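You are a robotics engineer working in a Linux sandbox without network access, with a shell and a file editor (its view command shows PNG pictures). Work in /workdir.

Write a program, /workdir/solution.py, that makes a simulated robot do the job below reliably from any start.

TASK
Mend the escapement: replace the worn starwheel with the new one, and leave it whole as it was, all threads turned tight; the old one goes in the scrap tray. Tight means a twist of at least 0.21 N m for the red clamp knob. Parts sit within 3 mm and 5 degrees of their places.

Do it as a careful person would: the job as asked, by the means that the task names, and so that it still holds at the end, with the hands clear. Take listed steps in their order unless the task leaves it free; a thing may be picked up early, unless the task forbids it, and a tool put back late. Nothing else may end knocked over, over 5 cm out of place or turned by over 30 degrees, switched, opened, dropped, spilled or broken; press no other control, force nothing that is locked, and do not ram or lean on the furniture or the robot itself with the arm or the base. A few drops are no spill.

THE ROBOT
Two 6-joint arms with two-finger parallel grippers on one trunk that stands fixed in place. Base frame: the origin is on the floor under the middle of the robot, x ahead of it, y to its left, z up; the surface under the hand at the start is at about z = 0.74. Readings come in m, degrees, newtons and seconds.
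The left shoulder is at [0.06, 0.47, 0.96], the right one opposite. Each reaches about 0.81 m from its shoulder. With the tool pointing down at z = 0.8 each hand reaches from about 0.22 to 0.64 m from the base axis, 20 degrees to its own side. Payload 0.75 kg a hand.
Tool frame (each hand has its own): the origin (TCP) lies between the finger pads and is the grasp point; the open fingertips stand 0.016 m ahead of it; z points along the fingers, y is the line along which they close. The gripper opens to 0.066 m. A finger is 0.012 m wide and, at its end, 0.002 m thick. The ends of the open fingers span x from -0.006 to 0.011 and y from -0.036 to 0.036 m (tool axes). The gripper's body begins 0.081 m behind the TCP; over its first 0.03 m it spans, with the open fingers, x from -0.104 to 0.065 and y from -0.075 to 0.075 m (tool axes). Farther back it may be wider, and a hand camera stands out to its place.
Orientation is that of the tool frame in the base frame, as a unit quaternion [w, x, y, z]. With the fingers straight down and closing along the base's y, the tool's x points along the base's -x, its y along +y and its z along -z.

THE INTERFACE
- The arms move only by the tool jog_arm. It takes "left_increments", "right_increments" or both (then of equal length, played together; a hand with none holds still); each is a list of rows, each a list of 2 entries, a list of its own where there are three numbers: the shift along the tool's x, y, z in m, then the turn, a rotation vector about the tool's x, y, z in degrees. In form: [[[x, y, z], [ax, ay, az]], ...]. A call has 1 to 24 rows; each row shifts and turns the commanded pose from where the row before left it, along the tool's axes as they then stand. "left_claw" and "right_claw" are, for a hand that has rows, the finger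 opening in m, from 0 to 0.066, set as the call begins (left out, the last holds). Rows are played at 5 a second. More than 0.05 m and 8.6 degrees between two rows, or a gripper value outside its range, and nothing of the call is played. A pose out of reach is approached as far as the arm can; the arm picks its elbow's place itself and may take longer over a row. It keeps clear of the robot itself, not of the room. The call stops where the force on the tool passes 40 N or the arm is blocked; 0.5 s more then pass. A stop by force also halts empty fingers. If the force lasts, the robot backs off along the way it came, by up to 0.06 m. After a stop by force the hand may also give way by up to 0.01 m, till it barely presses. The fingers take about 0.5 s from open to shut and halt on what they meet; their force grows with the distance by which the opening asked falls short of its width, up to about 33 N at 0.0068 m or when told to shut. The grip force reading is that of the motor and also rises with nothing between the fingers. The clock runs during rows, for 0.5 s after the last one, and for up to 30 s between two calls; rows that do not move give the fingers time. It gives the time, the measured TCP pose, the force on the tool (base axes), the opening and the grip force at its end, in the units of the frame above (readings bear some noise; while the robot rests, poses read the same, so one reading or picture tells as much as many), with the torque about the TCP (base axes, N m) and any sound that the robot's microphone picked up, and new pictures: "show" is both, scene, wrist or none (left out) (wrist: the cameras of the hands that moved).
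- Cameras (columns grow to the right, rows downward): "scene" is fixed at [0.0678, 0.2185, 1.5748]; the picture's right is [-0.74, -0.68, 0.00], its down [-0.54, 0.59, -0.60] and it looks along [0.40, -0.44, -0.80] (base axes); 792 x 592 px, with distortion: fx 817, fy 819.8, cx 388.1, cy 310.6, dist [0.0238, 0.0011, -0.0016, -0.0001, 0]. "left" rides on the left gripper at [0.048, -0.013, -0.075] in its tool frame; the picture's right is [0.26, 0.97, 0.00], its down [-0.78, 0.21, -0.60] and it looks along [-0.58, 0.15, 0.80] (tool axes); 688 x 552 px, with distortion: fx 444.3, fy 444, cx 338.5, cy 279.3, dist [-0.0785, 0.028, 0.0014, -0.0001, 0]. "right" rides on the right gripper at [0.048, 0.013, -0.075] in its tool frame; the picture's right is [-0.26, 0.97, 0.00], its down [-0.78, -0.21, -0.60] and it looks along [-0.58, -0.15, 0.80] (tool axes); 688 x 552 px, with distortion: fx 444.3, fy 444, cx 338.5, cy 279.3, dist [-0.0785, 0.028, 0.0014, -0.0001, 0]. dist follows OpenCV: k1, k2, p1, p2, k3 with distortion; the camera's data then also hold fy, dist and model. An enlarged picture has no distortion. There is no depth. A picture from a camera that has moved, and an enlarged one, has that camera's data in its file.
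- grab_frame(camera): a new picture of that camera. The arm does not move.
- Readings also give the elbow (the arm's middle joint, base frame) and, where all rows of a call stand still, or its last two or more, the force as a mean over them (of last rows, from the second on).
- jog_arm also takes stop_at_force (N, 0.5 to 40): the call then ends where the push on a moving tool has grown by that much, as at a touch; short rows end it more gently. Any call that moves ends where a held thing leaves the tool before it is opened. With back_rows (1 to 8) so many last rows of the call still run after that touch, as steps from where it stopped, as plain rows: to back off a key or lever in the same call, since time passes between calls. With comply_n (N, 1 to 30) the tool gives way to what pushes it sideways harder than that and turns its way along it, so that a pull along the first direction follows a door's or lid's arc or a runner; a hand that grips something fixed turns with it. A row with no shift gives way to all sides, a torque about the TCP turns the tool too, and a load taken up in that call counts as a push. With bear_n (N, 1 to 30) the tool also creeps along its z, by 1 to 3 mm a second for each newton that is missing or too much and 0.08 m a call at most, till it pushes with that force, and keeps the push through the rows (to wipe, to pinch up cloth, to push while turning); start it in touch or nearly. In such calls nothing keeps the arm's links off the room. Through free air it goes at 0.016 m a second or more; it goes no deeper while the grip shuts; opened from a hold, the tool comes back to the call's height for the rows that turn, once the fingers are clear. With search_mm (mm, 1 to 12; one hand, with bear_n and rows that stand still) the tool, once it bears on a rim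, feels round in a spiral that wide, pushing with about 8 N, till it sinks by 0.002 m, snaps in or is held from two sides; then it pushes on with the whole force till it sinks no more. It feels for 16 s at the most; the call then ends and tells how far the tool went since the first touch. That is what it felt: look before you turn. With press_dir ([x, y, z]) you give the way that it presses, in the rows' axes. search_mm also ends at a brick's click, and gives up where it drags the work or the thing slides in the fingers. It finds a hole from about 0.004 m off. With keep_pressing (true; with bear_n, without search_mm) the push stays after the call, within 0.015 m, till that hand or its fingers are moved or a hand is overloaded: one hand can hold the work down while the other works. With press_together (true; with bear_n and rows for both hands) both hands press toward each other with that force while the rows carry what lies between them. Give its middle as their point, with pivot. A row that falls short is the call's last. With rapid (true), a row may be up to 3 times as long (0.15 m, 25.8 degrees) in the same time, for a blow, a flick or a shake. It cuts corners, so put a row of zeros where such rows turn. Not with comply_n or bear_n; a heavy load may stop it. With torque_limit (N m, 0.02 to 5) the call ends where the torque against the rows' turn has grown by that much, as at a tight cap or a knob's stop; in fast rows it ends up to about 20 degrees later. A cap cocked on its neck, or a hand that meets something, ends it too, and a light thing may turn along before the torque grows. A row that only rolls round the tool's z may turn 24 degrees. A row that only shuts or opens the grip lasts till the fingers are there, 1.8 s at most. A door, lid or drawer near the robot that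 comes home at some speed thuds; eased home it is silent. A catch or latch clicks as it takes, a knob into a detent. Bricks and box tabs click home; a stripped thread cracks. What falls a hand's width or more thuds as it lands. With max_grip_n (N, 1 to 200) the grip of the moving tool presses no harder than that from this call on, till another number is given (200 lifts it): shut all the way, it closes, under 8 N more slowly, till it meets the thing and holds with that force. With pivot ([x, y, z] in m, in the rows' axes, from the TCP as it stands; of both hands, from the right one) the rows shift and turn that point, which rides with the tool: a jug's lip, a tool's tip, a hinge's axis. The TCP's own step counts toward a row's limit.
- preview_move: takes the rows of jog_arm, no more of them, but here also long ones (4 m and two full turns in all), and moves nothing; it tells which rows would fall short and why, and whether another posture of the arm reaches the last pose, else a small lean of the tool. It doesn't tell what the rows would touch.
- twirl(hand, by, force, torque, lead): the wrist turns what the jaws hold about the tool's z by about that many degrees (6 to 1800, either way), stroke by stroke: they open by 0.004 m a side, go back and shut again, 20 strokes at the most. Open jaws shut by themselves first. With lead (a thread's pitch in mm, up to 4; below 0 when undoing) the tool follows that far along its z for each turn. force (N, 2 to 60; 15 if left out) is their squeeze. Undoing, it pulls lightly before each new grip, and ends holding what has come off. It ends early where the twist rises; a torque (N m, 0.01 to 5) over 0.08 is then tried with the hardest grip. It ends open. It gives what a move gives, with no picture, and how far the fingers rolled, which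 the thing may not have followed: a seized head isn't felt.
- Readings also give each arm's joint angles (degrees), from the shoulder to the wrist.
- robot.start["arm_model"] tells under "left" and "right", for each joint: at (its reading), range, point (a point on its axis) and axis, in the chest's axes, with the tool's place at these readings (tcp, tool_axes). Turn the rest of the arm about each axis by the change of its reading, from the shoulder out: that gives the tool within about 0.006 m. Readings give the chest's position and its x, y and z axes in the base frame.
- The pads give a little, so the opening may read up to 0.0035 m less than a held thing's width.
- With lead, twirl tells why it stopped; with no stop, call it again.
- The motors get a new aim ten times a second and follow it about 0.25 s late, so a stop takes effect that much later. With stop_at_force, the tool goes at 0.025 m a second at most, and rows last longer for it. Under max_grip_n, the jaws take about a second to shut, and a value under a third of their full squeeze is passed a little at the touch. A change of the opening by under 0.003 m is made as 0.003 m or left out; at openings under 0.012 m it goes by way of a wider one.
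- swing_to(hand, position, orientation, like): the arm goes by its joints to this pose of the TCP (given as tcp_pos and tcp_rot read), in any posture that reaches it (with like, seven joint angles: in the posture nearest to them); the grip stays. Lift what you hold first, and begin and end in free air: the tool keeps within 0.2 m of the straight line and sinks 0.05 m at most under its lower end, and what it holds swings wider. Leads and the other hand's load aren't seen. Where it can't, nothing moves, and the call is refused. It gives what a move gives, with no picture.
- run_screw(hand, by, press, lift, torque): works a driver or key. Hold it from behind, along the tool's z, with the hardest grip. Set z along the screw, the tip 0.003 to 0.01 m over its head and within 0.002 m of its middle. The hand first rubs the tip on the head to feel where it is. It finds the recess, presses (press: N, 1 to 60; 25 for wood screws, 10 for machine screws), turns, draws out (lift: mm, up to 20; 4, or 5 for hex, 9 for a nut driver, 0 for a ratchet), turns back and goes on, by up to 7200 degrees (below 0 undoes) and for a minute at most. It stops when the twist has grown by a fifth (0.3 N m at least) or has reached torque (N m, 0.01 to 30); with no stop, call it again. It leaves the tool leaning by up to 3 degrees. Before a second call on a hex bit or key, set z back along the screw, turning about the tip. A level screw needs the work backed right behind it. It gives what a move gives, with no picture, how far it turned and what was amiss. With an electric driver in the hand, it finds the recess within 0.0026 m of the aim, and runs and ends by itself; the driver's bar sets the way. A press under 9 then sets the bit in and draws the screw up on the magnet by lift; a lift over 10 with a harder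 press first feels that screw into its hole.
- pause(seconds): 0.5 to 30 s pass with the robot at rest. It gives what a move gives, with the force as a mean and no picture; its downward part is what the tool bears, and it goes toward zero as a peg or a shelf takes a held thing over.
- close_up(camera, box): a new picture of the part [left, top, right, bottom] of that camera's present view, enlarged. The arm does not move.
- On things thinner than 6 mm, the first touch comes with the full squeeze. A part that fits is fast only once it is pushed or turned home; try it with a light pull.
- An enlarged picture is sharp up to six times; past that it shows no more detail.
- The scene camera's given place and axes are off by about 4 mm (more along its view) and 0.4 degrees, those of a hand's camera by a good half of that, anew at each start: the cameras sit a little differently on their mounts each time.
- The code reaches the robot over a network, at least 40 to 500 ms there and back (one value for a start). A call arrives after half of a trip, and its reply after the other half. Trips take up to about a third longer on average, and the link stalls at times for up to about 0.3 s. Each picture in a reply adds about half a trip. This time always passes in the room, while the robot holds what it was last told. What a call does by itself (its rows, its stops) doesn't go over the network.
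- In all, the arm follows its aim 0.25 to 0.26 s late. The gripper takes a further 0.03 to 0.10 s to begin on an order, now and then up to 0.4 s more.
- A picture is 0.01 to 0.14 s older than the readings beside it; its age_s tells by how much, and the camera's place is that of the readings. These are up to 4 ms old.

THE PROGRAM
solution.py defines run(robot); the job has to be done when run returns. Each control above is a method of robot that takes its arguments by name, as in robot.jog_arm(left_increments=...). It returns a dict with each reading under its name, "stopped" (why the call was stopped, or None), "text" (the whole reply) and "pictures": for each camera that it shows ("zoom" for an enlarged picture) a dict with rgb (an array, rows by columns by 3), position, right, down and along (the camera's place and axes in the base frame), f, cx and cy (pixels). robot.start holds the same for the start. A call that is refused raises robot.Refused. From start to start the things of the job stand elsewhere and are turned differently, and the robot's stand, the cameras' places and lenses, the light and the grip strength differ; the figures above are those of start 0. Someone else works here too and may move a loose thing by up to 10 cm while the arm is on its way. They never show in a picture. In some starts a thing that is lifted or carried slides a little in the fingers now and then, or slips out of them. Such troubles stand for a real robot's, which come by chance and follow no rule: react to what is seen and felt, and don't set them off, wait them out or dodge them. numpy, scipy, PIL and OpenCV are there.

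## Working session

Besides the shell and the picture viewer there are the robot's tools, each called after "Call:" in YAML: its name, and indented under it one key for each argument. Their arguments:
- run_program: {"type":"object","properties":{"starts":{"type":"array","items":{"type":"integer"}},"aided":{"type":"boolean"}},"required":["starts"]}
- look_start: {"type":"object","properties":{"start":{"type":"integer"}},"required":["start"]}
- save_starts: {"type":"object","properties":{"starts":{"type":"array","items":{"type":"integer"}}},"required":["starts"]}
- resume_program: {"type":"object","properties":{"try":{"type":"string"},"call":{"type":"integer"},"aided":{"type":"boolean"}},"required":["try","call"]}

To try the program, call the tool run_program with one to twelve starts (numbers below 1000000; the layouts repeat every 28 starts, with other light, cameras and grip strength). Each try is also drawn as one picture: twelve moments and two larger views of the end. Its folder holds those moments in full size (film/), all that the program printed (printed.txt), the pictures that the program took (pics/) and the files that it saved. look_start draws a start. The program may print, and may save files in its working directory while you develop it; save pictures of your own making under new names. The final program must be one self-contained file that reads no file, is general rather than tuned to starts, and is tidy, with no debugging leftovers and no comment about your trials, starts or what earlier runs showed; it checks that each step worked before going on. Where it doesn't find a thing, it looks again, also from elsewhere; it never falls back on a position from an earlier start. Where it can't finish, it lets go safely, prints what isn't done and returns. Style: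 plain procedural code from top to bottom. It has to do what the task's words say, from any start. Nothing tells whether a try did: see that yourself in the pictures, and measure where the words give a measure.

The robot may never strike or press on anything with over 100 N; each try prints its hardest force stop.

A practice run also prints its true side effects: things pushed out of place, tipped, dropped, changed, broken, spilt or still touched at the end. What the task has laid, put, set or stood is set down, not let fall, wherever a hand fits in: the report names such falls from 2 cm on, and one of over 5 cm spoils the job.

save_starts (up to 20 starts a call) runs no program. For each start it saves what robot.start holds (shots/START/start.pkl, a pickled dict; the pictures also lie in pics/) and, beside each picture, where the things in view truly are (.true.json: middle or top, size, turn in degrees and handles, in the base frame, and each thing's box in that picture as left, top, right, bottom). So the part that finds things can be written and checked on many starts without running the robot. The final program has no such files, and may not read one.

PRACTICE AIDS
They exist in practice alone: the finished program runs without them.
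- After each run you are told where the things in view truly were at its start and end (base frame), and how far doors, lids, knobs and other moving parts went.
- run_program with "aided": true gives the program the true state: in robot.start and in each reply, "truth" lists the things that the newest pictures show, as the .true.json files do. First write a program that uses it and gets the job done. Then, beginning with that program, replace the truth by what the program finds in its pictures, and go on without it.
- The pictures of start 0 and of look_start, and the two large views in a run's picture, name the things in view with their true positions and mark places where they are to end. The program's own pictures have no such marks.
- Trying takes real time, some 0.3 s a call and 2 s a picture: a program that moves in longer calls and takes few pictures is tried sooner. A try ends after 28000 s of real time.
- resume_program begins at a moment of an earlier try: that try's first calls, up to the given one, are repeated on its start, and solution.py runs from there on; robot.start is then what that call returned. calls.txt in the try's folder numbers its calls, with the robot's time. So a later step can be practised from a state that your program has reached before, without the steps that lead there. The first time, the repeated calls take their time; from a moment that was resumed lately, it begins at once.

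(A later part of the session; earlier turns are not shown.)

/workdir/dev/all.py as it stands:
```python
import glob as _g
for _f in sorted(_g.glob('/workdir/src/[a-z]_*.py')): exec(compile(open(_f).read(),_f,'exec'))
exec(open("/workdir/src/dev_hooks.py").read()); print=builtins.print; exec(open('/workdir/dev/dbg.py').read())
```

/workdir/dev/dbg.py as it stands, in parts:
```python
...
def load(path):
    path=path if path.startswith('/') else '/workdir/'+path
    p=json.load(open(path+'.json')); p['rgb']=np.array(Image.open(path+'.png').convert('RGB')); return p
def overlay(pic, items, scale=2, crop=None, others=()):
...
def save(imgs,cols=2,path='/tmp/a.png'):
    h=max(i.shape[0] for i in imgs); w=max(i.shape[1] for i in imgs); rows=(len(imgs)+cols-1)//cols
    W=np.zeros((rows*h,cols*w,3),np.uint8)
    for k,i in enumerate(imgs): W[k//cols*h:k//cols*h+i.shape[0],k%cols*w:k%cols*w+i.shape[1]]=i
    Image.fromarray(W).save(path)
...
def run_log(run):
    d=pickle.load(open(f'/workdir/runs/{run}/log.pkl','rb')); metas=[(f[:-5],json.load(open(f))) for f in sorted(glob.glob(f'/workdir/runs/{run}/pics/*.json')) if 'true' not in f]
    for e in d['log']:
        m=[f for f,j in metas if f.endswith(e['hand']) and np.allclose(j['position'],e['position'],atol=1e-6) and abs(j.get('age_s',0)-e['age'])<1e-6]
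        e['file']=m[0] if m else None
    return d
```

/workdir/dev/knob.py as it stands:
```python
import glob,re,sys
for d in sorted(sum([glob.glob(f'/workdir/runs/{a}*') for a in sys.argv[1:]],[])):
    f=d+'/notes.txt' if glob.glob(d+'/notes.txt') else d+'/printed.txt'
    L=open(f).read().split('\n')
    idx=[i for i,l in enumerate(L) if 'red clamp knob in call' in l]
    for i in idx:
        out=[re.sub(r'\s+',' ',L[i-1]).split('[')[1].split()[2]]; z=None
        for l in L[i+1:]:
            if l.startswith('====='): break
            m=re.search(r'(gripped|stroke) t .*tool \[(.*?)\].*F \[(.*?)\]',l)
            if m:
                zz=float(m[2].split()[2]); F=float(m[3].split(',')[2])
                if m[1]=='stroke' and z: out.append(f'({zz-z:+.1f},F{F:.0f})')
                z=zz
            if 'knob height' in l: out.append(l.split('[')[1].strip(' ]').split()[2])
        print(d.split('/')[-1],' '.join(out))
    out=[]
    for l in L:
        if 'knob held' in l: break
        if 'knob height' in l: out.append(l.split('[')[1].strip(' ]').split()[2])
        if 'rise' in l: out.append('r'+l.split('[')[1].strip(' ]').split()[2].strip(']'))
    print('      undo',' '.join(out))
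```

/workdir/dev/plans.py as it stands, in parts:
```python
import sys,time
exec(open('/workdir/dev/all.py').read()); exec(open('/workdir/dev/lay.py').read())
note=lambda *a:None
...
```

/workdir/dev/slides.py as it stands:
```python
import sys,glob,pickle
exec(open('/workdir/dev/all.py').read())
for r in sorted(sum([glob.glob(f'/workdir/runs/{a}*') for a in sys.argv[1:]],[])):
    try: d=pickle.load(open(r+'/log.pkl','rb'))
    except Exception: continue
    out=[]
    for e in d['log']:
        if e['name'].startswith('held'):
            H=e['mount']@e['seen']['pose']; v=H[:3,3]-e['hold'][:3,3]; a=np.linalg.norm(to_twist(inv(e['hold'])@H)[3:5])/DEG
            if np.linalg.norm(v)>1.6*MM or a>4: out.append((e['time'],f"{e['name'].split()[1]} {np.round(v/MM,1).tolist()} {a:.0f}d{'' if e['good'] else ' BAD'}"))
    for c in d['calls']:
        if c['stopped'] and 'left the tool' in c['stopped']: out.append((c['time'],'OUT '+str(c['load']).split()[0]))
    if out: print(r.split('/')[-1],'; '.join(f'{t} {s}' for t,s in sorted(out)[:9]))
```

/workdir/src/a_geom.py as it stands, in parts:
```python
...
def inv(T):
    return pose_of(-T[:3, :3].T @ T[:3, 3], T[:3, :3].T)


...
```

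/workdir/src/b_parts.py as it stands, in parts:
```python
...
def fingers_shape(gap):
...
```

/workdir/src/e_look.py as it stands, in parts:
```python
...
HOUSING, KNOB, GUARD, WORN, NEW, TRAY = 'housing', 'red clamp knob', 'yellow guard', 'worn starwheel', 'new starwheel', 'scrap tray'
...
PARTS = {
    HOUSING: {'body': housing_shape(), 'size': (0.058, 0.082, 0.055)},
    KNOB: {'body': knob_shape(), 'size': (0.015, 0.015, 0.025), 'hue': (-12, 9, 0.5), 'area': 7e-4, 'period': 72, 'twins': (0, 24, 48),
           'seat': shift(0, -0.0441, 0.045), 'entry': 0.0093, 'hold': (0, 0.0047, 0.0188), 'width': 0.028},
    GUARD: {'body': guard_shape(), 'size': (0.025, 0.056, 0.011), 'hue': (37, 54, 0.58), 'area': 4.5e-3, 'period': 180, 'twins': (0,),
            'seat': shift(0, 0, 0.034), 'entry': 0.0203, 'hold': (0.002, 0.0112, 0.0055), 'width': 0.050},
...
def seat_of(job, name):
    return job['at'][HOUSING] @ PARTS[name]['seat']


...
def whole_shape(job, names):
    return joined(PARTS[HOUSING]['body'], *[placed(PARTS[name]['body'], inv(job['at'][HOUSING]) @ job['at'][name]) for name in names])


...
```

Call:
run_program:
  starts: [6,14,16,17,19,20,22,24,25,26,27,1]
  aided: true

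```text
start 6: the program ran to its end; ended at 740 s after 351 calls; force stops 0; side effects: none; picture: runs/021_start6/film.png
truly, at the start (base frame, m): new starwheel middle [0.279, 0.078, 0.755], turned -25.0 degrees; yellow guard middle [0.44, 0.02, 0.779], turned -90.0 degrees; red clamp knob middle [0.44, -0.024, 0.797], turned -90.0 degrees; worn starwheel middle [0.44, 0.02, 0.781], turned -90.0 degrees; scrap top [0.516, -0.191, 0.744], turned -79.0 degrees; scrap tray middle [0.516, -0.191, 0.754], turned -79.0 degrees; leaflet middle [0.734, -0.14, 0.873], turned -100.0 degrees; blue gripper unit middle [0.529, -0.465, 0.765], turned 98.0 degrees; black star knob middle [0.62, -0.465, 0.75], turned -90.0 degrees
truly, at the end (base frame, m): new starwheel middle [0.44, 0.02, 0.781], turned 0.0 degrees; yellow guard middle [0.44, 0.02, 0.779], turned -90.0 degrees; red clamp knob middle [0.44, -0.024, 0.797], turned -62.0 degrees; worn starwheel middle [0.515, -0.192, 0.759], turned -108.0 degrees; scrap top [0.516, -0.191, 0.744], turned -79.0 degrees; blue gripper unit middle [0.529, -0.465, 0.765], turned 98.0 degrees; scrap tray middle [0.516, -0.191, 0.754], turned -79.0 degrees; blue gripper unit middle [0.531, -0.565, 0.765], turned -82.0 degrees
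The red clamp knob was turned tight with 0.38 N m.
The escapement is mended.

start 14: the program ran to its end; ended at 735 s after 351 calls; force stops 0; side effects: none; picture: runs/021_start14/film.png
truly, at the start (base frame, m): new starwheel middle [0.306, 0.097, 0.755], turned -126.0 degrees; yellow guard middle [0.39, 0.02, 0.779], turned -90.0 degrees; red clamp knob middle [0.39, -0.024, 0.797], turned -90.0 degrees; worn starwheel middle [0.39, 0.02, 0.781], turned -90.0 degrees; scrap top [0.524, -0.153, 0.744], turned -72.0 degrees; scrap tray middle [0.524, -0.153, 0.754], turned -72.0 degrees
truly, at the end (base frame, m): new starwheel middle [0.39, 0.02, 0.781], turned -90.0 degrees; yellow guard middle [0.39, 0.019, 0.779], turned -90.0 degrees; red clamp knob middle [0.39, -0.024, 0.797], turned -65.0 degrees; worn starwheel middle [0.524, -0.154, 0.759], turned -117.0 degrees; scrap top [0.524, -0.153, 0.744], turned -72.0 degrees; blue gripper unit middle [0.479, -0.465, 0.765], turned 98.0 degrees; blue gripper unit middle [0.481, -0.566, 0.765], turned -82.0 degrees; scrap tray middle [0.524, -0.153, 0.754], turned -72.0 degrees; black star knob middle [0.57, -0.465, 0.75], turned -90.0 degrees
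The red clamp knob was turned tight with 0.38 N m.
The escapement is mended.

start 16: the program ran to its end; ended at 689 s after 393 calls; force stops 0; side effects: none; picture: runs/021_start16/film.png
truly, at the start (base frame, m): new starwheel middle [0.51, 0.25, 0.755], turned 35.0 degrees; yellow guard middle [0.44, 0.07, 0.779], turned -90.0 degrees; red clamp knob middle [0.44, 0.026, 0.797], turned -90.0 degrees; worn starwheel middle [0.44, 0.07, 0.781], turned -90.0 degrees; scrap top [0.498, -0.157, 0.744], turned -78.0 degrees; scrap tray middle [0.498, -0.157, 0.754], turned -78.0 degrees; blue gripper unit middle [0.529, -0.415, 0.765], turned 98.0 degrees
truly, at the end (base frame, m): new starwheel middle [0.44, 0.07, 0.781], turned 0.0 degrees; yellow guard middle [0.441, 0.07, 0.779], turned -90.0 degrees; red clamp knob middle [0.44, 0.026, 0.797], turned -42.0 degrees; worn starwheel middle [0.5, -0.155, 0.759], turned -138.0 degrees; scrap top [0.498, -0.157, 0.744], turned -78.0 degrees; blue gripper unit middle [0.529, -0.415, 0.765], turned 98.0 degrees; scrap tray middle [0.498, -0.157, 0.754], turned -78.0 degrees; blue gripper unit middle [0.531, -0.515, 0.765], turned -82.0 degrees
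The red clamp knob was turned tight with 0.40 N m.
The escapement is mended.

start 17: the program ran to its end; ended at 591 s after 339 calls; force stops 0; side effects: none; picture: runs/021_start17/film.png
truly, at the start (base frame, m): new starwheel middle [0.292, -0.052, 0.755], turned 155.0 degrees; yellow guard middle [0.34, 0.07, 0.779], turned -90.0 degrees; red clamp knob middle [0.34, 0.026, 0.797], turned -90.0 degrees; worn starwheel middle [0.34, 0.07, 0.781], turned -90.0 degrees; scrap top [0.453, -0.097, 0.744], turned -62.0 degrees; scrap tray middle [0.453, -0.097, 0.754], turned -62.0 degrees
truly, at the end (base frame, m): new starwheel middle [0.34, 0.07, 0.781], turned -180.0 degrees; yellow guard middle [0.34, 0.07, 0.779], turned -90.0 degrees; red clamp knob middle [0.34, 0.026, 0.797], turned -60.0 degrees; worn starwheel middle [0.455, -0.096, 0.759], turned -108.0 degrees; scrap top [0.453, -0.097, 0.744], turned -62.0 degrees; blue gripper unit middle [0.429, -0.415, 0.765], turned 98.0 degrees; blue gripper unit middle [0.431, -0.516, 0.765], turned -82.0 degrees; black star knob middle [0.52, -0.415, 0.75], turned -90.0 degrees; scrap tray middle [0.453, -0.097, 0.754], turned -62.0 degrees; red clamp bar middle [0.52, -0.51, 0.746], turned -95.0 degrees
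The red clamp knob was turned tight with 0.43 N m.
The escapement is mended.

start 19: the program ran to its end; ended at 592 s after 323 calls; force stops 0; side effects: none; picture: runs/021_start19/film.png
truly, at the start (base frame, m): new starwheel middle [0.375, 0.105, 0.755], turned 65.0 degrees; yellow guard middle [0.44, -0.03, 0.779], turned -90.0 degrees; red clamp knob middle [0.44, -0.074, 0.797], turned -90.0 degrees; worn starwheel middle [0.44, -0.03, 0.781], turned -90.0 degrees; scrap top [0.468, -0.224, 0.744], turned -66.0 degrees; scrap tray middle [0.468, -0.224, 0.754], turned -66.0 degrees
truly, at the end (base frame, m): new starwheel middle [0.44, -0.03, 0.781], turned 90.0 degrees; yellow guard middle [0.441, -0.03, 0.779], turned -90.0 degrees; red clamp knob middle [0.44, -0.074, 0.797], turned -156.0 degrees; worn starwheel middle [0.47, -0.223, 0.759], turned -111.0 degrees; scrap top [0.468, -0.224, 0.744], turned -66.0 degrees; scrap tray middle [0.468, -0.224, 0.754], turned -66.0 degrees; blue gripper unit middle [0.529, -0.515, 0.765], turned 98.0 degrees
The red clamp knob was turned tight with 0.38 N m.
The escapement is mended.

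start 20: the program ran to its end; ended at 657 s after 340 calls; force stops 0; side effects: none; picture: runs/021_start20/film.png
truly, at the start (base frame, m): new starwheel middle [0.478, 0.131, 0.755], turned -14.0 degrees; yellow guard middle [0.44, -0.03, 0.779], turned -90.0 degrees; red clamp knob middle [0.44, -0.074, 0.797], turned -90.0 degrees; worn starwheel middle [0.44, -0.03, 0.781], turned -90.0 degrees; scrap top [0.429, -0.25, 0.744], turned -94.0 degrees; scrap tray middle [0.429, -0.25, 0.754], turned -94.0 degrees; leaflet middle [0.758, -0.047, 0.873], turned -106.0 degrees; blue gripper unit middle [0.529, -0.515, 0.765], turned 98.0 degrees
truly, at the end (base frame, m): new starwheel middle [0.44, -0.03, 0.781], turned 0.0 degrees; yellow guard middle [0.441, -0.03, 0.779], turned -90.0 degrees; red clamp knob middle [0.44, -0.074, 0.797], turned -176.0 degrees; worn starwheel middle [0.434, -0.25, 0.759], turned -109.0 degrees; scrap top [0.429, -0.249, 0.744], turned -94.0 degrees; scrap tray middle [0.429, -0.249, 0.754], turned -94.0 degrees; blue gripper unit middle [0.529, -0.515, 0.765], turned 98.0 degrees
The red clamp knob was turned tight with 0.40 N m.
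The escapement is mended.

start 22: the program ran to its end; ended at 685 s after 338 calls; force stops 0; side effects: none; picture: runs/021_start22/film.png
truly, at the start (base frame, m): new starwheel middle [0.301, 0.142, 0.755], turned -74.0 degrees; yellow guard middle [0.44, -0.03, 0.779], turned -90.0 degrees; red clamp knob middle [0.44, -0.074, 0.797], turned -90.0 degrees; worn starwheel middle [0.44, -0.03, 0.781], turned -90.0 degrees; scrap top [0.517, -0.247, 0.744], turned -99.0 degrees
truly, at the end (base frame, m): new starwheel middle [0.44, -0.03, 0.781], turned -89.0 degrees; yellow guard middle [0.44, -0.03, 0.779], turned -90.0 degrees; red clamp knob middle [0.44, -0.074, 0.797], turned -51.0 degrees; worn starwheel middle [0.518, -0.246, 0.759], turned -113.0 degrees; scrap top [0.517, -0.247, 0.744], turned -99.0 degrees; scrap tray middle [0.517, -0.247, 0.754], turned -99.0 degrees; blue gripper unit middle [0.529, -0.515, 0.765], turned 98.0 degrees
The red clamp knob was turned tight with 0.40 N m.
The escapement is mended.

start 24: the program ran to its end; ended at 600 s after 323 calls; force stops 0; side effects: none; picture: runs/021_start24/film.png
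truly, at the start (base frame, m): new starwheel middle [0.432, 0.117, 0.755], turned 150.0 degrees; yellow guard middle [0.34, -0.03, 0.779], turned -90.0 degrees; red clamp knob middle [0.34, -0.074, 0.797], turned -90.0 degrees; worn starwheel middle [0.34, -0.03, 0.781], turned -90.0 degrees; scrap top [0.342, -0.261, 0.744], turned -65.0 degrees; scrap tray middle [0.342, -0.261, 0.754], turned -65.0 degrees; leaflet middle [0.658, -0.162, 0.873], turned -100.0 degrees; blue gripper unit middle [0.429, -0.515, 0.765], turned 98.0 degrees
truly, at the end (base frame, m): new starwheel middle [0.34, -0.03, 0.781], turned 90.0 degrees; yellow guard middle [0.34, -0.031, 0.779], turned -90.0 degrees; red clamp knob middle [0.34, -0.074, 0.797], turned -57.0 degrees; worn starwheel middle [0.344, -0.258, 0.759], turned -110.0 degrees; scrap top [0.342, -0.26, 0.744], turned -65.0 degrees; scrap tray middle [0.342, -0.26, 0.754], turned -65.0 degrees; blue gripper unit middle [0.429, -0.515, 0.765], turned 98.0 degrees; black star knob middle [0.52, -0.515, 0.75], turned -90.0 degrees
The red clamp knob was turned tight with 0.39 N m.
The escapement is mended.

start 25: the program ran to its end; ended at 733 s after 325 calls; force stops 0; side effects: none; picture: runs/021_start25/film.png
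truly, at the start (base frame, m): new starwheel middle [0.246, 0.109, 0.755], turned -126.0 degrees; yellow guard middle [0.34, 0.02, 0.779], turned -90.0 degrees; red clamp knob middle [0.34, -0.024, 0.797], turned -90.0 degrees; worn starwheel middle [0.34, 0.02, 0.781], turned -90.0 degrees; scrap top [0.434, -0.184, 0.744], turned -80.0 degrees; scrap tray middle [0.434, -0.184, 0.754], turned -80.0 degrees; leaflet middle [0.646, -0.096, 0.873], turned -101.0 degrees; blue gripper unit middle [0.429, -0.465, 0.765], turned 98.0 degrees
truly, at the end (base frame, m): new starwheel middle [0.34, 0.02, 0.781], turned -180.0 degrees; yellow guard middle [0.34, 0.019, 0.779], turned -90.0 degrees; red clamp knob middle [0.34, -0.024, 0.797], turned -61.0 degrees; worn starwheel middle [0.435, -0.183, 0.759], turned -109.0 degrees; scrap top [0.435, -0.184, 0.744], turned -80.0 degrees; blue gripper unit middle [0.429, -0.465, 0.765], turned 98.0 degrees; scrap tray middle [0.435, -0.184, 0.754], turned -80.0 degrees; blue gripper unit middle [0.431, -0.566, 0.765], turned -82.0 degrees; black star knob middle [0.52, -0.465, 0.75], turned -90.0 degrees; red clamp bar middle [0.52, -0.56, 0.746], turned -95.0 degrees
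The red clamp knob was turned tight with 0.38 N m.
The escapement is mended.

start 26: the program ran to its end; ended at 682 s after 348 calls; force stops 0; side effects: none; picture: runs/021_start26/film.png
truly, at the start (base frame, m): new starwheel middle [0.357, 0.146, 0.755], turned 87.0 degrees; yellow guard middle [0.34, -0.03, 0.779], turned -90.0 degrees; red clamp knob middle [0.34, -0.074, 0.797], turned -90.0 degrees; worn starwheel middle [0.34, -0.03, 0.781], turned -90.0 degrees; scrap top [0.37, -0.219, 0.744], turned -77.0 degrees; scrap tray middle [0.37, -0.219, 0.754], turned -77.0 degrees; leaflet middle [0.627, -0.178, 0.873], turned -82.0 degrees
truly, at the end (base frame, m): new starwheel middle [0.34, -0.03, 0.781], turned 90.0 degrees; yellow guard middle [0.34, -0.031, 0.779], turned -90.0 degrees; red clamp knob middle [0.34, -0.074, 0.797], turned 178.0 degrees; worn starwheel middle [0.371, -0.218, 0.759], turned -107.0 degrees; scrap top [0.37, -0.219, 0.744], turned -77.0 degrees; scrap tray middle [0.37, -0.219, 0.754], turned -77.0 degrees; blue gripper unit middle [0.429, -0.515, 0.765], turned 98.0 degrees; blue gripper unit middle [0.431, -0.616, 0.765], turned -82.0 degrees; black star knob middle [0.52, -0.515, 0.75], turned -90.0 degrees; leaflet middle [0.627, -0.178, 0.873], turned -82.0 degrees
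Trying again: the red clamp knob is not where it was.
The red clamp knob was turned tight with 0.43 N m.
The escapement is mended.

start 27: the program ran to its end; ended at 685 s after 331 calls; force stops 0; side effects: none; picture: runs/021_start27/film.png
truly, at the start (base frame, m): new starwheel middle [0.551, 0.062, 0.755], turned 156.0 degrees; yellow guard middle [0.44, -0.03, 0.779], turned -90.0 degrees; red clamp knob middle [0.44, -0.074, 0.797], turned -90.0 degrees; worn starwheel middle [0.44, -0.03, 0.781], turned -90.0 degrees; scrap top [0.5, -0.207, 0.744], turned -61.0 degrees; scrap tray middle [0.5, -0.207, 0.754], turned -61.0 degrees
truly, at the end (base frame, m): new starwheel middle [0.44, -0.03, 0.781], turned -180.0 degrees; yellow guard middle [0.441, -0.03, 0.779], turned -90.0 degrees; red clamp knob middle [0.44, -0.074, 0.797], turned -54.0 degrees; worn starwheel middle [0.509, -0.202, 0.759], turned -105.0 degrees; scrap top [0.5, -0.207, 0.744], turned -61.0 degrees; scrap tray middle [0.5, -0.207, 0.754], turned -61.0 degrees; blue gripper unit middle [0.529, -0.515, 0.765], turned 98.0 degrees
The red clamp knob was turned tight with 0.39 N m.
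The escapement is mended.

start 1: the program ran to its end; ended at 571 s after 339 calls; force stops 0; side effects: none; picture: runs/021_start1/film.png
truly, at the start (base frame, m): new starwheel middle [0.228, 0.185, 0.755], turned 125.0 degrees; yellow guard middle [0.39, 0.02, 0.779], turned -90.0 degrees; red clamp knob middle [0.39, -0.024, 0.797], turned -90.0 degrees; worn starwheel middle [0.39, 0.02, 0.781], turned -90.0 degrees; scrap top [0.462, -0.189, 0.744], turned -111.0 degrees; scrap tray middle [0.462, -0.189, 0.754], turned -111.0 degrees; leaflet middle [0.683, -0.144, 0.873], turned -91.0 degrees
truly, at the end (base frame, m): new starwheel middle [0.39, 0.02, 0.781], turned 90.0 degrees; yellow guard middle [0.39, 0.02, 0.779], turned -90.0 degrees; red clamp knob middle [0.39, -0.024, 0.797], turned -56.0 degrees; worn starwheel middle [0.465, -0.186, 0.759], turned -112.0 degrees; scrap top [0.462, -0.188, 0.744], turned -111.0 degrees; blue gripper unit middle [0.479, -0.465, 0.765], turned 98.0 degrees; scrap tray middle [0.462, -0.188, 0.754], turned -111.0 degrees; blue gripper unit middle [0.481, -0.565, 0.765], turned -82.0 degrees; black star knob middle [0.57, -0.465, 0.75], turned -90.0 degrees; red clamp bar middle [0.57, -0.56, 0.746], turned -95.0 degrees
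The red clamp knob was turned tight with 0.40 N m.
The escapement is mended.
```

```bash
cd /workdir; python dev/digest.py 021 | cut -c1-330; python dev/knob.py 021 | cut -c1-170; python dev/slides.py 021 | cut -c1-250; grep -c JUMP runs/021*/notes.txt
```

```text
## 021_start1 housing:0.68 knob:0.82 held knob:0.74 guard:0.96 held guard:0.88 worn:0.72 held worn:0.82 scrap tray:0.99 new:0.61 held new:0.58 | hovers 4 stops [' [-0.82 0.2 0.26 1.12 1.19 -0.32]', ' [ 0.42 -0.4 -0.08 -0.15 0.01 0.15]', ' [0.04 0.73 5.81 0.18 0.36 0.58]']
   plans ['red table right 60.0 0', 'yellow table left -89.715 0', 'worn tray right 60.0 5', 'new housing left 0.0 0', 'yellow housing left -89.313 0', 'red housing right 75.0 0']
   BAD: ['224.2 worn starwheel 0.51 51', '231.2 worn starwheel 0.43 65', '249.2 housing 0.0 0', '256.2 housing 0.0 0', '267.0 housing 0.0 0', '272.9 housing 0.0 0', '275.5 housing 0.0 0', '278.3 housing 0.0 0', '282.8 housing 0.0 0']
   The red clamp knob was turned tight with 0.40 N m.
   The escapement is mended.
## 021_start6 housing:0.68 knob:0.82 held knob:0.85 guard:0.97 held guard:0.90 worn:0.81 held worn:0.84 scrap tray:0.98 new:0.74 held new:0.90 | hovers 8 stops [' [-0.39 -0.43 -0.53 0.29 -0.21 -0.34]', ' [ 0.62 -0.47 0.09 -0.2 0.22 0.27]', ' [-0.28 0.24 6.06 0.55 -0.23 0.1 ]']
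   plans ['red table right 45.0 0', 'yellow table left -90.045 0', 'worn tray right 45.0 15', 'new housing left -75.0 5', 'yellow housing left -0.37 0', 'red housing right 60.0 0']
   BAD: ['235.1 housing 0.94 19', '243.5 housing 1.0 33', '289.6 housing 0.0 0', '298.8 housing 0.0 0', '325.6 housing 1.0 35', '332.1 housing 0.0 0', '400.3 housing 0.95 35', '404.1 housing 1.0 22', '413.7 housing 0.0 0', '419.3 housing 0.0 0']
   The red clamp knob was turned tight with 0.38 N m.
   The escapement is mended.
## 021_start14 housing:0.64 knob:0.79 held knob:0.79 guard:0.92 held guard:0.86 worn:0.56 held worn:0.79 scrap tray:0.95 new:0.58 held new:0.75 | hovers 8 stops [' [-0.58 -0.68 12.98 -0.15 0.03 0.36]', ' [-0.85 -0.94 13.1 -0.36 0.17 0.21]', ' [-0.25 -0.52 -0.91 0.72 -1.1 -0.13]', ' [ 0.66 -0.73 -0.01 0.13 -0.05 0.29]', ' [-0.34 
   plans ['red table right 60.0 0', 'yellow table left -89.822 0', 'worn tray right 60.0 5', 'new housing left -90.0 0', 'yellow housing left 0.478 0', 'red housing right 60.0 0']
   BAD: ['230.1 housing 0.75 9', '238.6 housing 0.83 10', '281.7 housing 0.0 0', '290.9 housing 0.0 0', '420.2 housing 0.29 16', '424.0 housing 0.0 0', '427.8 housing 0.0 0', '431.2 housing 0.0 0', '436.8 housing 0.0 0']
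   The red clamp knob was turned tight with 0.38 N m.
   The escapement is mended.
## 021_start16 housing:0.74 knob:0.78 held knob:0.88 guard:0.99 held guard:0.92 worn:0.71 held worn:0.81 scrap tray:0.85 new:0.75 held new:0.89 | hovers 8 stops [' [ 1.11 -1.12 13.63 -0.12 -0.1 -0.42]', ' [ 0.78 -0.69 13.17 0.18 0.26 0.09]', ' [ 1.4 -1.27 13.68 0.26 0.63 -0.01]', ' [ 0.65 -0.48 -0.52 0.46 -0.01 0.39]', ' [ 0.73 
   plans ['red table left -45.0 0', 'yellow table left -89.638 0', 'worn table left -45.0 0', 'worn tray right 75.0 15', 'new housing left -15.0 0', 'yellow housing left -89.878 0', 'red housing left -60.0 0']
   BAD: ['201.0 housing 1.0 32', '208.5 housing 1.0 32', '237.8 worn starwheel 0.42 74', '294.6 housing 1.0 25', '297.7 housing 0.0 0', '302.0 housing 0.0 0', '306.4 housing 0.0 0', '315.0 housing 0.0 0', '322.5 housing 0.0 0', '337.1 housing 1.0 23', '342.2 housing 0.0 0', '345.0 housing 0.0 0', '349.3 housing 0.0 0', '353.6 ho
   The red clamp knob was turned tight with 0.40 N m.
   The escapement is mended.
## 021_start17 housing:0.70 knob:0.75 held knob:0.85 guard:0.97 held guard:0.89 worn:0.61 held worn:0.85 scrap tray:1.00 new:0.67 held new:0.81 | hovers 6 stops [' [-0.08 -0.5 -0.47 0.12 -1.1 0.79]', ' [ 0.54 -0.31 0.03 -0.35 0.1 0.15]', ' [0.49 0.07 6.04 0.07 0.28 0.3 ]']
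   plans ['red table left -60.0 0', 'yellow table left -90.016 0', 'worn tray right 60.0 10', 'new housing left -75.0 0', 'yellow housing left -89.767 0', 'red housing left -45.0 0']
   BAD: ['195.9 housing 0.95 35', '226.3 worn starwheel 0.46 88', '249.1 housing 0.0 0', '256.1 housing 0.0 0', '353.3 housing 0.83 29', '358.2 housing 0.0 0']
   The red clamp knob was turned tight with 0.43 N m.
   The escapement is mended.
## 021_start19 housing:0.67 knob:0.85 held knob:0.77 guard:0.95 held guard:0.93 worn:0.64 held worn:0.87 scrap tray:0.74 new:0.72 held new:0.84 | hovers 5 stops [' [-0.94 -1.01 -0.8 -0.09 0.04 0.4 ]', ' [0.71 0.34 0.14 0.37 0.12 0.36]', ' [-0.5 0.5 7.43 2.23 5.05 0.94]']
   plans ['red table right 45.0 0', 'yellow table right 90.27 0', 'worn tray right 45.0 5', 'new housing left -75.0 15', 'yellow housing right 90.807 0', 'red housing right 60.0 0']
   BAD: ['221.2 worn starwheel 0.31 56', '238.2 housing 0.0 0', '245.6 housing 0.0 0']
   The red clamp knob was turned tight with 0.38 N m.
   The escapement is mended.
## 021_start20 housing:0.66 knob:0.76 held knob:0.78 guard:0.94 held guard:0.95 worn:0.77 held worn:0.86 scrap tray:0.77 new:0.58 held new:0.75 | hovers 4 stops [' [ 1.07 -0.78 -0.86 0.39 -0.15 0.14]', ' [ 0.68 0.7 0.15 -0.35 0.01 -0.03]', ' [0.43 0.32 6.89 2.72 3.01 0.22]']
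   plans ['red table right 45.0 0', 'yellow table right 90.07 0', 'worn tray right 45.0 5', 'new table left -45.0 0', 'new housing right 30.0 5', 'yellow housing right 90.219 0', 'red housing right 60.0 0']
   BAD: ['230.0 worn starwheel 0.42 68', '248.6 housing 0.0 0', '255.9 housing 0.0 0', '280.6 housing 1.0 20', '286.1 housing 0.0 0', '290.9 housing 0.0 0', '293.9 housing 0.0 0', '299.5 housing 0.0 0', '351.5 housing 0.0 0']
   The red clamp knob was turned tight with 0.40 N m.
   The escapement is mended.
## 021_start22 housing:0.63 knob:0.83 held knob:0.83 guard:0.94 held guard:0.97 worn:0.75 held worn:0.85 scrap tray:0.88 new:0.77 held new:0.81 | hovers 7 stops [' [ 0.49 -0.78 -0.38 -0.34 0.13 1.2 ]', ' [0.53 0.05 0.15 0.55 0.13 0.5 ]', ' [-0.12 -0.27 6.58 -2.15 3.21 -2.3 ]']
   plans ['red table right 45.0 0', 'yellow table right 90.041 0', 'worn tray right 45.0 5', 'new housing left -45.0 15', 'yellow housing right 90.443 0', 'red housing right 60.0 0']
   BAD: ['273.4 housing 0.0 0', '282.3 housing 0.0 0']
   The red clamp knob was turned tight with 0.40 N m.
   The escapement is mended.
## 021_start24 housing:0.67 knob:0.80 held knob:0.71 guard:0.93 held guard:0.89 worn:0.57 held worn:0.74 scrap tray:0.78 new:0.71 held new:0.67 | hovers 7 stops [' [ 0.15 -0.27 -0.71 1.49 0.75 0.08]', ' [ 0.45 -0.51 -0.02 -0.06 0.07 0.17]', ' [0.05 0.69 6. 0.25 0.07 0.12]']
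   plans ['red table right 60.0 0', 'yellow table left -90.478 0', 'worn tray right 60.0 0', 'new housing left -45.0 0', 'yellow housing left -89.199 0', 'red housing right 30.0 0']
   BAD: ['251.2 housing 0.0 0', '259.4 housing 0.0 0', '272.6 housing 1.0 31', '278.4 housing 0.0 0', '281.4 housing 0.0 0', '284.3 housing 0.0 0', '289.3 housing 0.0 0']
   The red clamp knob was turned tight with 0.39 N m.
   The escapement is mended.
## 021_start25 housing:0.61 knob:0.71 held knob:0.82 guard:0.96 held guard:0.88 worn:0.62 held worn:0.73 scrap tray:0.92 new:0.64 held new:0.68 | hovers 4 stops [' [ 0.69 -0.39 -0.57 0.61 0.23 0.41]', ' [ 0.64 -0.74 -0.02 0.06 0.14 0.3 ]', ' [ 0.18 -0.46 5.88 0.2 0.1 0.62]']
   plans ['red table left -60.0 0', 'yellow table left -89.967 0', 'worn tray right 60.0 0', 'new housing left 0.0 0', 'yellow housing left -89.09 0', 'red housing left -45.0 0']
   BAD: ['242.9 housing 0.88 33', '278.4 worn starwheel 0.51 51', '314.7 housing 0.0 0', '325.1 housing 0.0 0', '447.1 housing 0.0 0']
   The red clamp knob was turned tight with 0.38 N m.
   The escapement is mended.
## 021_start26 housing:0.68 knob:0.84 held knob:0.81 guard:0.95 held guard:0.88 worn:0.68 held worn:0.86 scrap tray:0.92 new:0.82 held new:0.76 | hovers 5 stops [' [-0.2 -0.34 -0.76 0.39 -0.97 -0.23]', ' [ 0.58 -0.36 0.08 -0.27 0.23 0.16]', ' [ 0.02 -0.14 6.45 4.14 -2.16 0.12]']
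   plans ['red table right 60.0 0', 'yellow table left -89.519 0', 'worn tray right 60.0 0', 'new housing left -45.0 0', 'yellow housing left -90.744 0', 'red housing right 45.0 0', 'red housing right 15.0 0']
   BAD: ['177.4 housing 0.86 26', '274.5 housing 0.0 0', '282.6 housing 0.0 0', '297.2 housing 0.0 0', '302.6 housing 0.0 0', '305.6 housing 0.0 0', '308.7 housing 0.0 0', '313.5 housing 0.0 0', '445.1 red clamp knob 0.0 0', '473.7 housing 0.0 0', '476.8 housing 0.0 0', '479.8 housing 0.0 0', '483.1 housing 0.0 0', '488.5 housin
   Trying again: the red clamp knob is not where it was.
   The red clamp knob was turned tight with 0.43 N m.
   The escapement is mended.
## 021_start27 housing:0.63 knob:0.79 held knob:0.75 guard:0.94 held guard:0.94 worn:0.69 held worn:0.81 scrap tray:0.56 new:0.76 held new:0.86 | hovers 6 stops [' [-0.29 -0.5 0.11 -0.66 -0.15 -0.05]', ' [0.53 0.33 0.18 0.09 0.1 0.14]', ' [ 0.68 0.11 5.91 -0.25 0.26 -0.24]']
   plans ['red table right 45.0 0', 'yellow table right 89.977 0', 'worn tray right 45.0 5', 'new housing left -60.0 15', 'yellow housing right 91.078 0', 'red housing right 60.0 0']
   BAD: ['274.3 housing 0.0 0', '283.5 housing 0.0 0', '311.7 housing 0.89 30', '315.5 housing 0.87 26', '321.1 housing 0.0 0', '326.8 housing 0.85 22']
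   The red clamp knob was turned tight with 0.39 N m.
   The escapement is mended.
021_start1 5.81 5.43 (-1.4,F4) 4.57 (-0.7,F0) 3.74 (-0.6,F0) 2.85 (-0.9,F-0) 2.01 (-0.9,F0) 1.11 (-1.0,F3) 0.19 (-0.3,F3)
      undo 0.26 1.34 2.26 3.15 r0.21 3.95 r0.31 4.76 r0.21 5.67 r2.85
021_start14 6.17 5.27 (-1.2,F2) 4.46 (-0.6,F-4) 3.67 (-0.8,F0) 2.88 (-0.8,F0) 1.93 (-1.1,F6) 1.05 (-0.6,F-1) 0.22 (-0.2,F-0)
      undo 0.4 1.14 2.02 3.1 r0.2 3.78 r0.42 4.91 r0.2 5.65 r3.28
021_start16 5.78 5.18 (-1.0,F6) 4.38 (-1.0,F-1) 3.56 (-1.1,F7) 2.78 (-0.7,F-3) 1.83 (-0.7,F3) 0.99 (-0.9,F0) 0.04 (-0.1,F5)
      undo 0.43 1.34 2.37 3.17 r0.1 4.07 r0.18 4.96 r0.18 5.89 r3.18
021_start17 6.04 5.72 (-1.0,F6) 5.13 (-0.9,F4) 4.3 (-0.8,F0) 3.26 (-0.6,F0) 2.45 (-0.7,F0) 1.66 (-0.7,F1) 0.64 (-0.5,F4)
      undo 0.25 1.11 2.05 3.01 r0.09 3.92 r0.2 4.71 r0.31 5.63 r3.64
021_start19 7.43 5.02 (-1.2,F7) 4.32 (-0.6,F-3) 3.45 (-0.9,F0) 2.8 (-1.1,F0) 1.53 (-0.9,F3) 0.9 (-0.5,F-6) -0.34 (-0.5,F-3)
      undo 0.34 1.75 2.4 3.06 r0.08 3.89 r0. 4.97 r0.2 5.99 r5.92
021_start20 6.89 5.88 (-1.0,F5) 5.2 (-1.1,F3) 4.28 (-0.9,F-0) 3.45 (-0.5,F-1) 2.39 (-1.3,F3) 1.78 (-0.5,F-0) 0.71 (-0.4,F-1)
      undo 0.55 1.5 1.97 3.08 r0.09 4.1 r0.18 4.62 r-0.01 5.91 r3.04
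021_start22 6.58 4.41 (-0.8,F-1) 3.76 (-1.0,F0) 2.71 (-0.6,F-2) 1.86 (-0.7,F1) 0.81 (-0.4,F-1) -0.09 (-0.9,F1) -0.95 (-0.6,F2)
      undo 0.29 1.28 2.26 3.18 r0.5 4.04 r0.2 4.96 r0.2 5.85 r3.43
021_start24 6. 4.99 (-0.8,F1) 4.23 (-0.7,F-2) 3.51 (-0.9,F0) 2.65 (-0.8,F0) 1.76 (-0.8,F-0) 0.84 (-0.6,F-1) -0.03 (-0.1,F-3)
      undo -0.11 1.23 1.96 2.9 3.75 r0.21 4.52 r0.21 5.62 r3.52
021_start25 5.88 5.15 (-1.2,F8) 4.57 (-1.0,F3) 3.76 (-1.1,F4) 2.92 (-0.8,F-4) 2.11 (-1.1,F1) 1.29 (-1.0,F1) 0.36 (-0.3,F0)
      undo 0.73 1.25 2.22 3.13 r0.1 4.01 r0.1 4.89 r0.11 5.49 r2.49
021_start26 6.45 5.69 (-1.2,F3) 4.93 (-1.0,F0) 3.93 (-0.7,F0) 3.13 (-0.9,F-1) 2.23 (-0.9,F1) 1.34 (-0.5,F-5) 0.51 (-0.8,F-1)
      undo 0.35 1.23 2.19 3.09 r0.11 3.9 r0.2 4.77 r0.1 5.79 r3.81
021_start27 5.91 5.04 (-1.1,F3) 4.42 (-1.0,F1) 3.55 (-0.6,F3) 2.36 (-0.8,F-2) 1.72 (-0.9,F1) 0.79 (-0.8,F-8) -0.23 (-0.2,F-3)
      undo 0.33 1.94 2.3 3.23 r0.2 4.01 r0.18 4.94 r0.3 5.68 r6.03
021_start6 6.06 5.67 (-1.0,F3) 4.75 (-0.9,F3) 3.75 (-1.2,F6) 2.78 (-0.8,F-4) 1.83 (-0.6,F-1) 0.94 (-1.0,F-0) 0.06 (-0.7,F3)
      undo 0.43 1.48 2.34 3.37 r0.01 4.12 r0.17 5.1 r0.07 5.83 r7.3
021_start1 314.4 new [1.1, -0.2, -1.3] 2d
021_start19 426.8 red [0.6, 0.1, 3.0] 2d
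021_start20 516.8 red [0.8, 0.1, 0.5] 4d
021_start26 177.4 red [0.6, 0.2, 3.0] 4d; 517.9 red [1.3, -0.1, 0.5] 5d
021_start6 235.1 yellow [0.3, -0.0, 3.8] 2d
runs/021_start1/notes.txt:1
runs/021_start14/notes.txt:2
runs/021_start16/notes.txt:2
runs/021_start17/notes.txt:2
runs/021_start19/notes.txt:4
runs/021_start20/notes.txt:5
runs/021_start22/notes.txt:1
runs/021_start24/notes.txt:1
runs/021_start25/notes.txt:1
runs/021_start26/notes.txt:1
runs/021_start27/notes.txt:3
runs/021_start6/notes.txt:1
```

```bash
cd /workdir && grep -h -A1 JUMP runs/021*/notes.txt | grep -v '^--' | paste - - | cut -c1-140; sed -n '/red clamp knob in call/,$p' runs/021_start22/notes.txt | grep 'see\|height\|TIGHT' | cut -c1-120 | head -30; grep -h TIGHT runs/021*/notes.txt
```

```text
   JUMP 0.38 310	   see 14.8 housing [ 0.92  8.13 -4.81  1.12  1.19  1.83] 0.85 609 
   JUMP 0.36 198	   see 20.1 housing [-4.83 14.51  5.2   1.91  1.51 -0.48] 0.84 552 
   JUMP 0.339 284	   see 195.2 housing [ 3.55  9.51 -1.48  0.16 -0.53  0.01] 0.82 637 
   JUMP 0.367 264	   see 15.8 housing [-1.69 15.35 -0.55 -0.16  2.1   1.24] 0.9 574 
   JUMP 0.142 96	   see 282.0 housing [ 5.96 22.07  6.35  1.74 -2.55  0.04] 0.92 438 
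   JUMP 0.421 225	   see 16.1 housing [-4.43  5.98  3.55 -2.16  0.22  0.55] 0.85 603 
   JUMP 0.201 100	   see 216.9 housing [-9.67 26.11  6.09  2.84  2.21 -0.93] 0.92 495 
   JUMP 0.331 291	   see 15.3 housing [  6.29 -11.14  -0.92  -2.29  -1.69   0.06] 0.81 625 
   JUMP 0.614 142	   see 131.7 housing [ 0.42 -0.18  0.4  -0.05  0.16 -0.85] 0.84 191 
   JUMP 0.345 174	   see 258.9 housing [  2.83 -13.78   2.45  -2.29  -0.39   2.34] 0.94 442 
   JUMP 0.475 143	   see 450.8 housing [-0.55  0.68  0.71  0.14 -0.46  1.31] 0.78 246 
   JUMP 0.119 80	   see 17.2 housing [-7.14 11.23  0.63 -0.15  2.52 -1.51] 0.83 600 
   JUMP 0.512 126	   see 45.4 housing [ 1.51  0.48 -0.75 -0.19 -0.01 -1.12] 0.8 185 
   JUMP 0.712 250	   see 142.6 housing [-0.26  0.17  0.3   0.12 -0.28  1.19] 0.91 333 
   JUMP 0.295 143	   see 271.6 housing [-2.44 17.09 -2.49  0.21 -0.63 -0.53] 0.9 444 
   JUMP 0.455 140	   see 528.6 housing [-0.52  0.71  0.28  0.37 -0.55  1.62] 0.83 269 
   JUMP 0.092 43	   see 296.1 housing [ -9.41 -14.15   1.94  -1.6    0.33  -1.93] 0.81 414 
   JUMP 0.058 56	   see 176.2 housing [-12.7  -16.27   2.1   -1.03  -1.16  -2.91] 0.87 616 
   JUMP 0.353 199	   see 269.7 housing [ 3.32 11.35  0.99  1.53 -1.63 -2.26] 0.92 504 
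   JUMP 0.477 241	   see 45.0 housing [-4.91  7.61  1.35  0.72  0.89 -2.2 ] 0.85 571 
   JUMP 0.161 106	   see 18.8 housing [-8.6   6.29  1.17  1.97  2.55  2.02] 0.82 568 
   JUMP 0.567 135	   see 84.3 housing [ 0.38  0.33 -0.08  0.04 -0.05 -0.94] 0.8 184 
   JUMP 0.526 151	   see 536.7 housing [ 0.12  1.05  0.86  0.46 -0.49  1.04] 0.75 213 
   JUMP 0.159 107	   see 17.4 housing [-6.78 -5.4  -1.48 -0.76  1.84 -0.04] 0.92 607 
   see 534.7 housing [ 0.6   0.93  1.1   0.12 -0.14 -0.12] 0.65 207 
   see 534.7 red clamp knob [ 1.18  0.18 -1.57  0.03  0.08 58.75] 0.83 101 
   knob height [ 0.29 -0.38  4.41]
   see 551.1 housing [ 0.42  0.33  0.03  0.04 -0.09 -0.06] 0.63 201 
   see 551.1 red clamp knob [ 0.1  -0.16 -0.65 -0.01  0.01 42.24] 0.84 98 
   knob height [ 0.47 -0.38  3.76]
   see 566.1 housing [-0.2  -0.29  0.02 -0.06 -0.   -0.05] 0.67 212 
   see 566.1 red clamp knob [-0.01 -0.17 -1.05  0.01 -0.01 40.96] 0.91 106 
   knob height [ 0.64 -0.37  2.71]
   see 580.9 housing [-0.17  0.01 -0.   -0.02 -0.01 -0.06] 0.66 213 
   see 580.9 red clamp knob [-0.02 -0.05 -0.85 -0.01 -0.   41.58] 0.86 100 
   knob height [ 0.69 -0.34  1.86]
   see 595.1 housing [ 0.24 -0.24  0.05 -0.05 -0.05 -0.01] 0.67 208 
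   see 595.1 red clamp knob [-0.04  0.05 -1.05 -0.03  0.   42.31] 0.85 99 
   knob height [ 0.73 -0.39  0.81]
   see 619.3 housing [-0.28  0.3   0.29 -0.04 -0.06  0.06] 0.63 206 
   see 619.3 red clamp knob [ 0.02  0.09 -0.9  -0.01 -0.   40.7 ] 0.9 108 
   knob height [ 0.78 -0.47 -0.09]
   see 643.5 housing [ 0.4  -0.09 -0.22 -0.02 -0.03 -0.11] 0.65 208 
   see 643.5 red clamp knob [ 0.01 -0.06 -0.86 -0.01  0.01 41.26] 0.88 97 
   knob height [ 0.72 -0.47 -0.95]
   see 671.0 housing [-1.17 -0.2  -0.5  -0.05  0.09  0.1 ] 0.84 406 
   see 671.0 red clamp knob [ 0.36 -0.76 -0.25  0.11  0.02 39.06] 0.99 109 
   TIGHT 0.4 -0.246
   see 677.2 housing [-0.3   0.28 -1.26 -0.06  0.21  0.18] 0.81 489 
   see 677.2 new starwheel [-0.31  0.18  0.34 -0.03 -0.03 -0.02] 0.89 76 
   see 677.2 yellow guard [ 0.19  0.01 -0.26  0.06  0.08 -0.51] 0.94 159 
   see 677.2 red clamp knob [ 0.01  0.36 -0.17  0.   -0.02 -0.24] 0.99 109 
   TIGHT 0.4 0.157
   TIGHT 0.38 -0.106
   TIGHT 0.4 0.079
   TIGHT 0.43 0.364
   TIGHT 0.38 -0.632
   TIGHT 0.4 0.766
   TIGHT 0.4 -0.246
   TIGHT 0.39 -0.293
   TIGHT 0.38 0.374
   TIGHT 0.43 0.081
   TIGHT 0.39 0.241
   TIGHT 0.38 0.188
```

```bash
cd /workdir && cat > dev/show.py <<'E'
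import sys
exec(open('/workdir/dev/all.py').read())
run=sys.argv[1]; ts=[float(t) for t in sys.argv[2].split(',')]; sc=float(sys.argv[3]) if len(sys.argv)>3 else .75
d=run_log(run); ims=[]
for t in ts:
    es=[e for e in d['log'] if abs(e['time']-t)<.06]
    pic=load(es[0]['file']); items=[]
    for e in es:
        n=e['name'].replace('held ','')
        if n==HOUSING:
            job={'at':e['at']}; fast=[m for m,T in e['at'].items() if m in (GUARD,WORN,NEW) and np.linalg.norm((T-seat_of(job,m))[:3,3])<.003]
            items.append((whole_shape(job,[m for m in fast if m not in [x['name'] for x in es]]),e['seen']['pose']))
        else: items.append((PARTS[n]['body'],e['seen']['pose']))
    ims.append(overlay(pic,items,1,others=[(fingers_shape(es[0]['gap']),inv(es[0]['mount']),.001)]))
save([cv2.resize(i,None,fx=sc,fy=sc,interpolation=cv2.INTER_AREA) for i in ims],min(len(ims),int(1600/688/sc)))
E
python dev/show.py 021_start22 580.9,671.0 1.1
```

```text
(no output)
```

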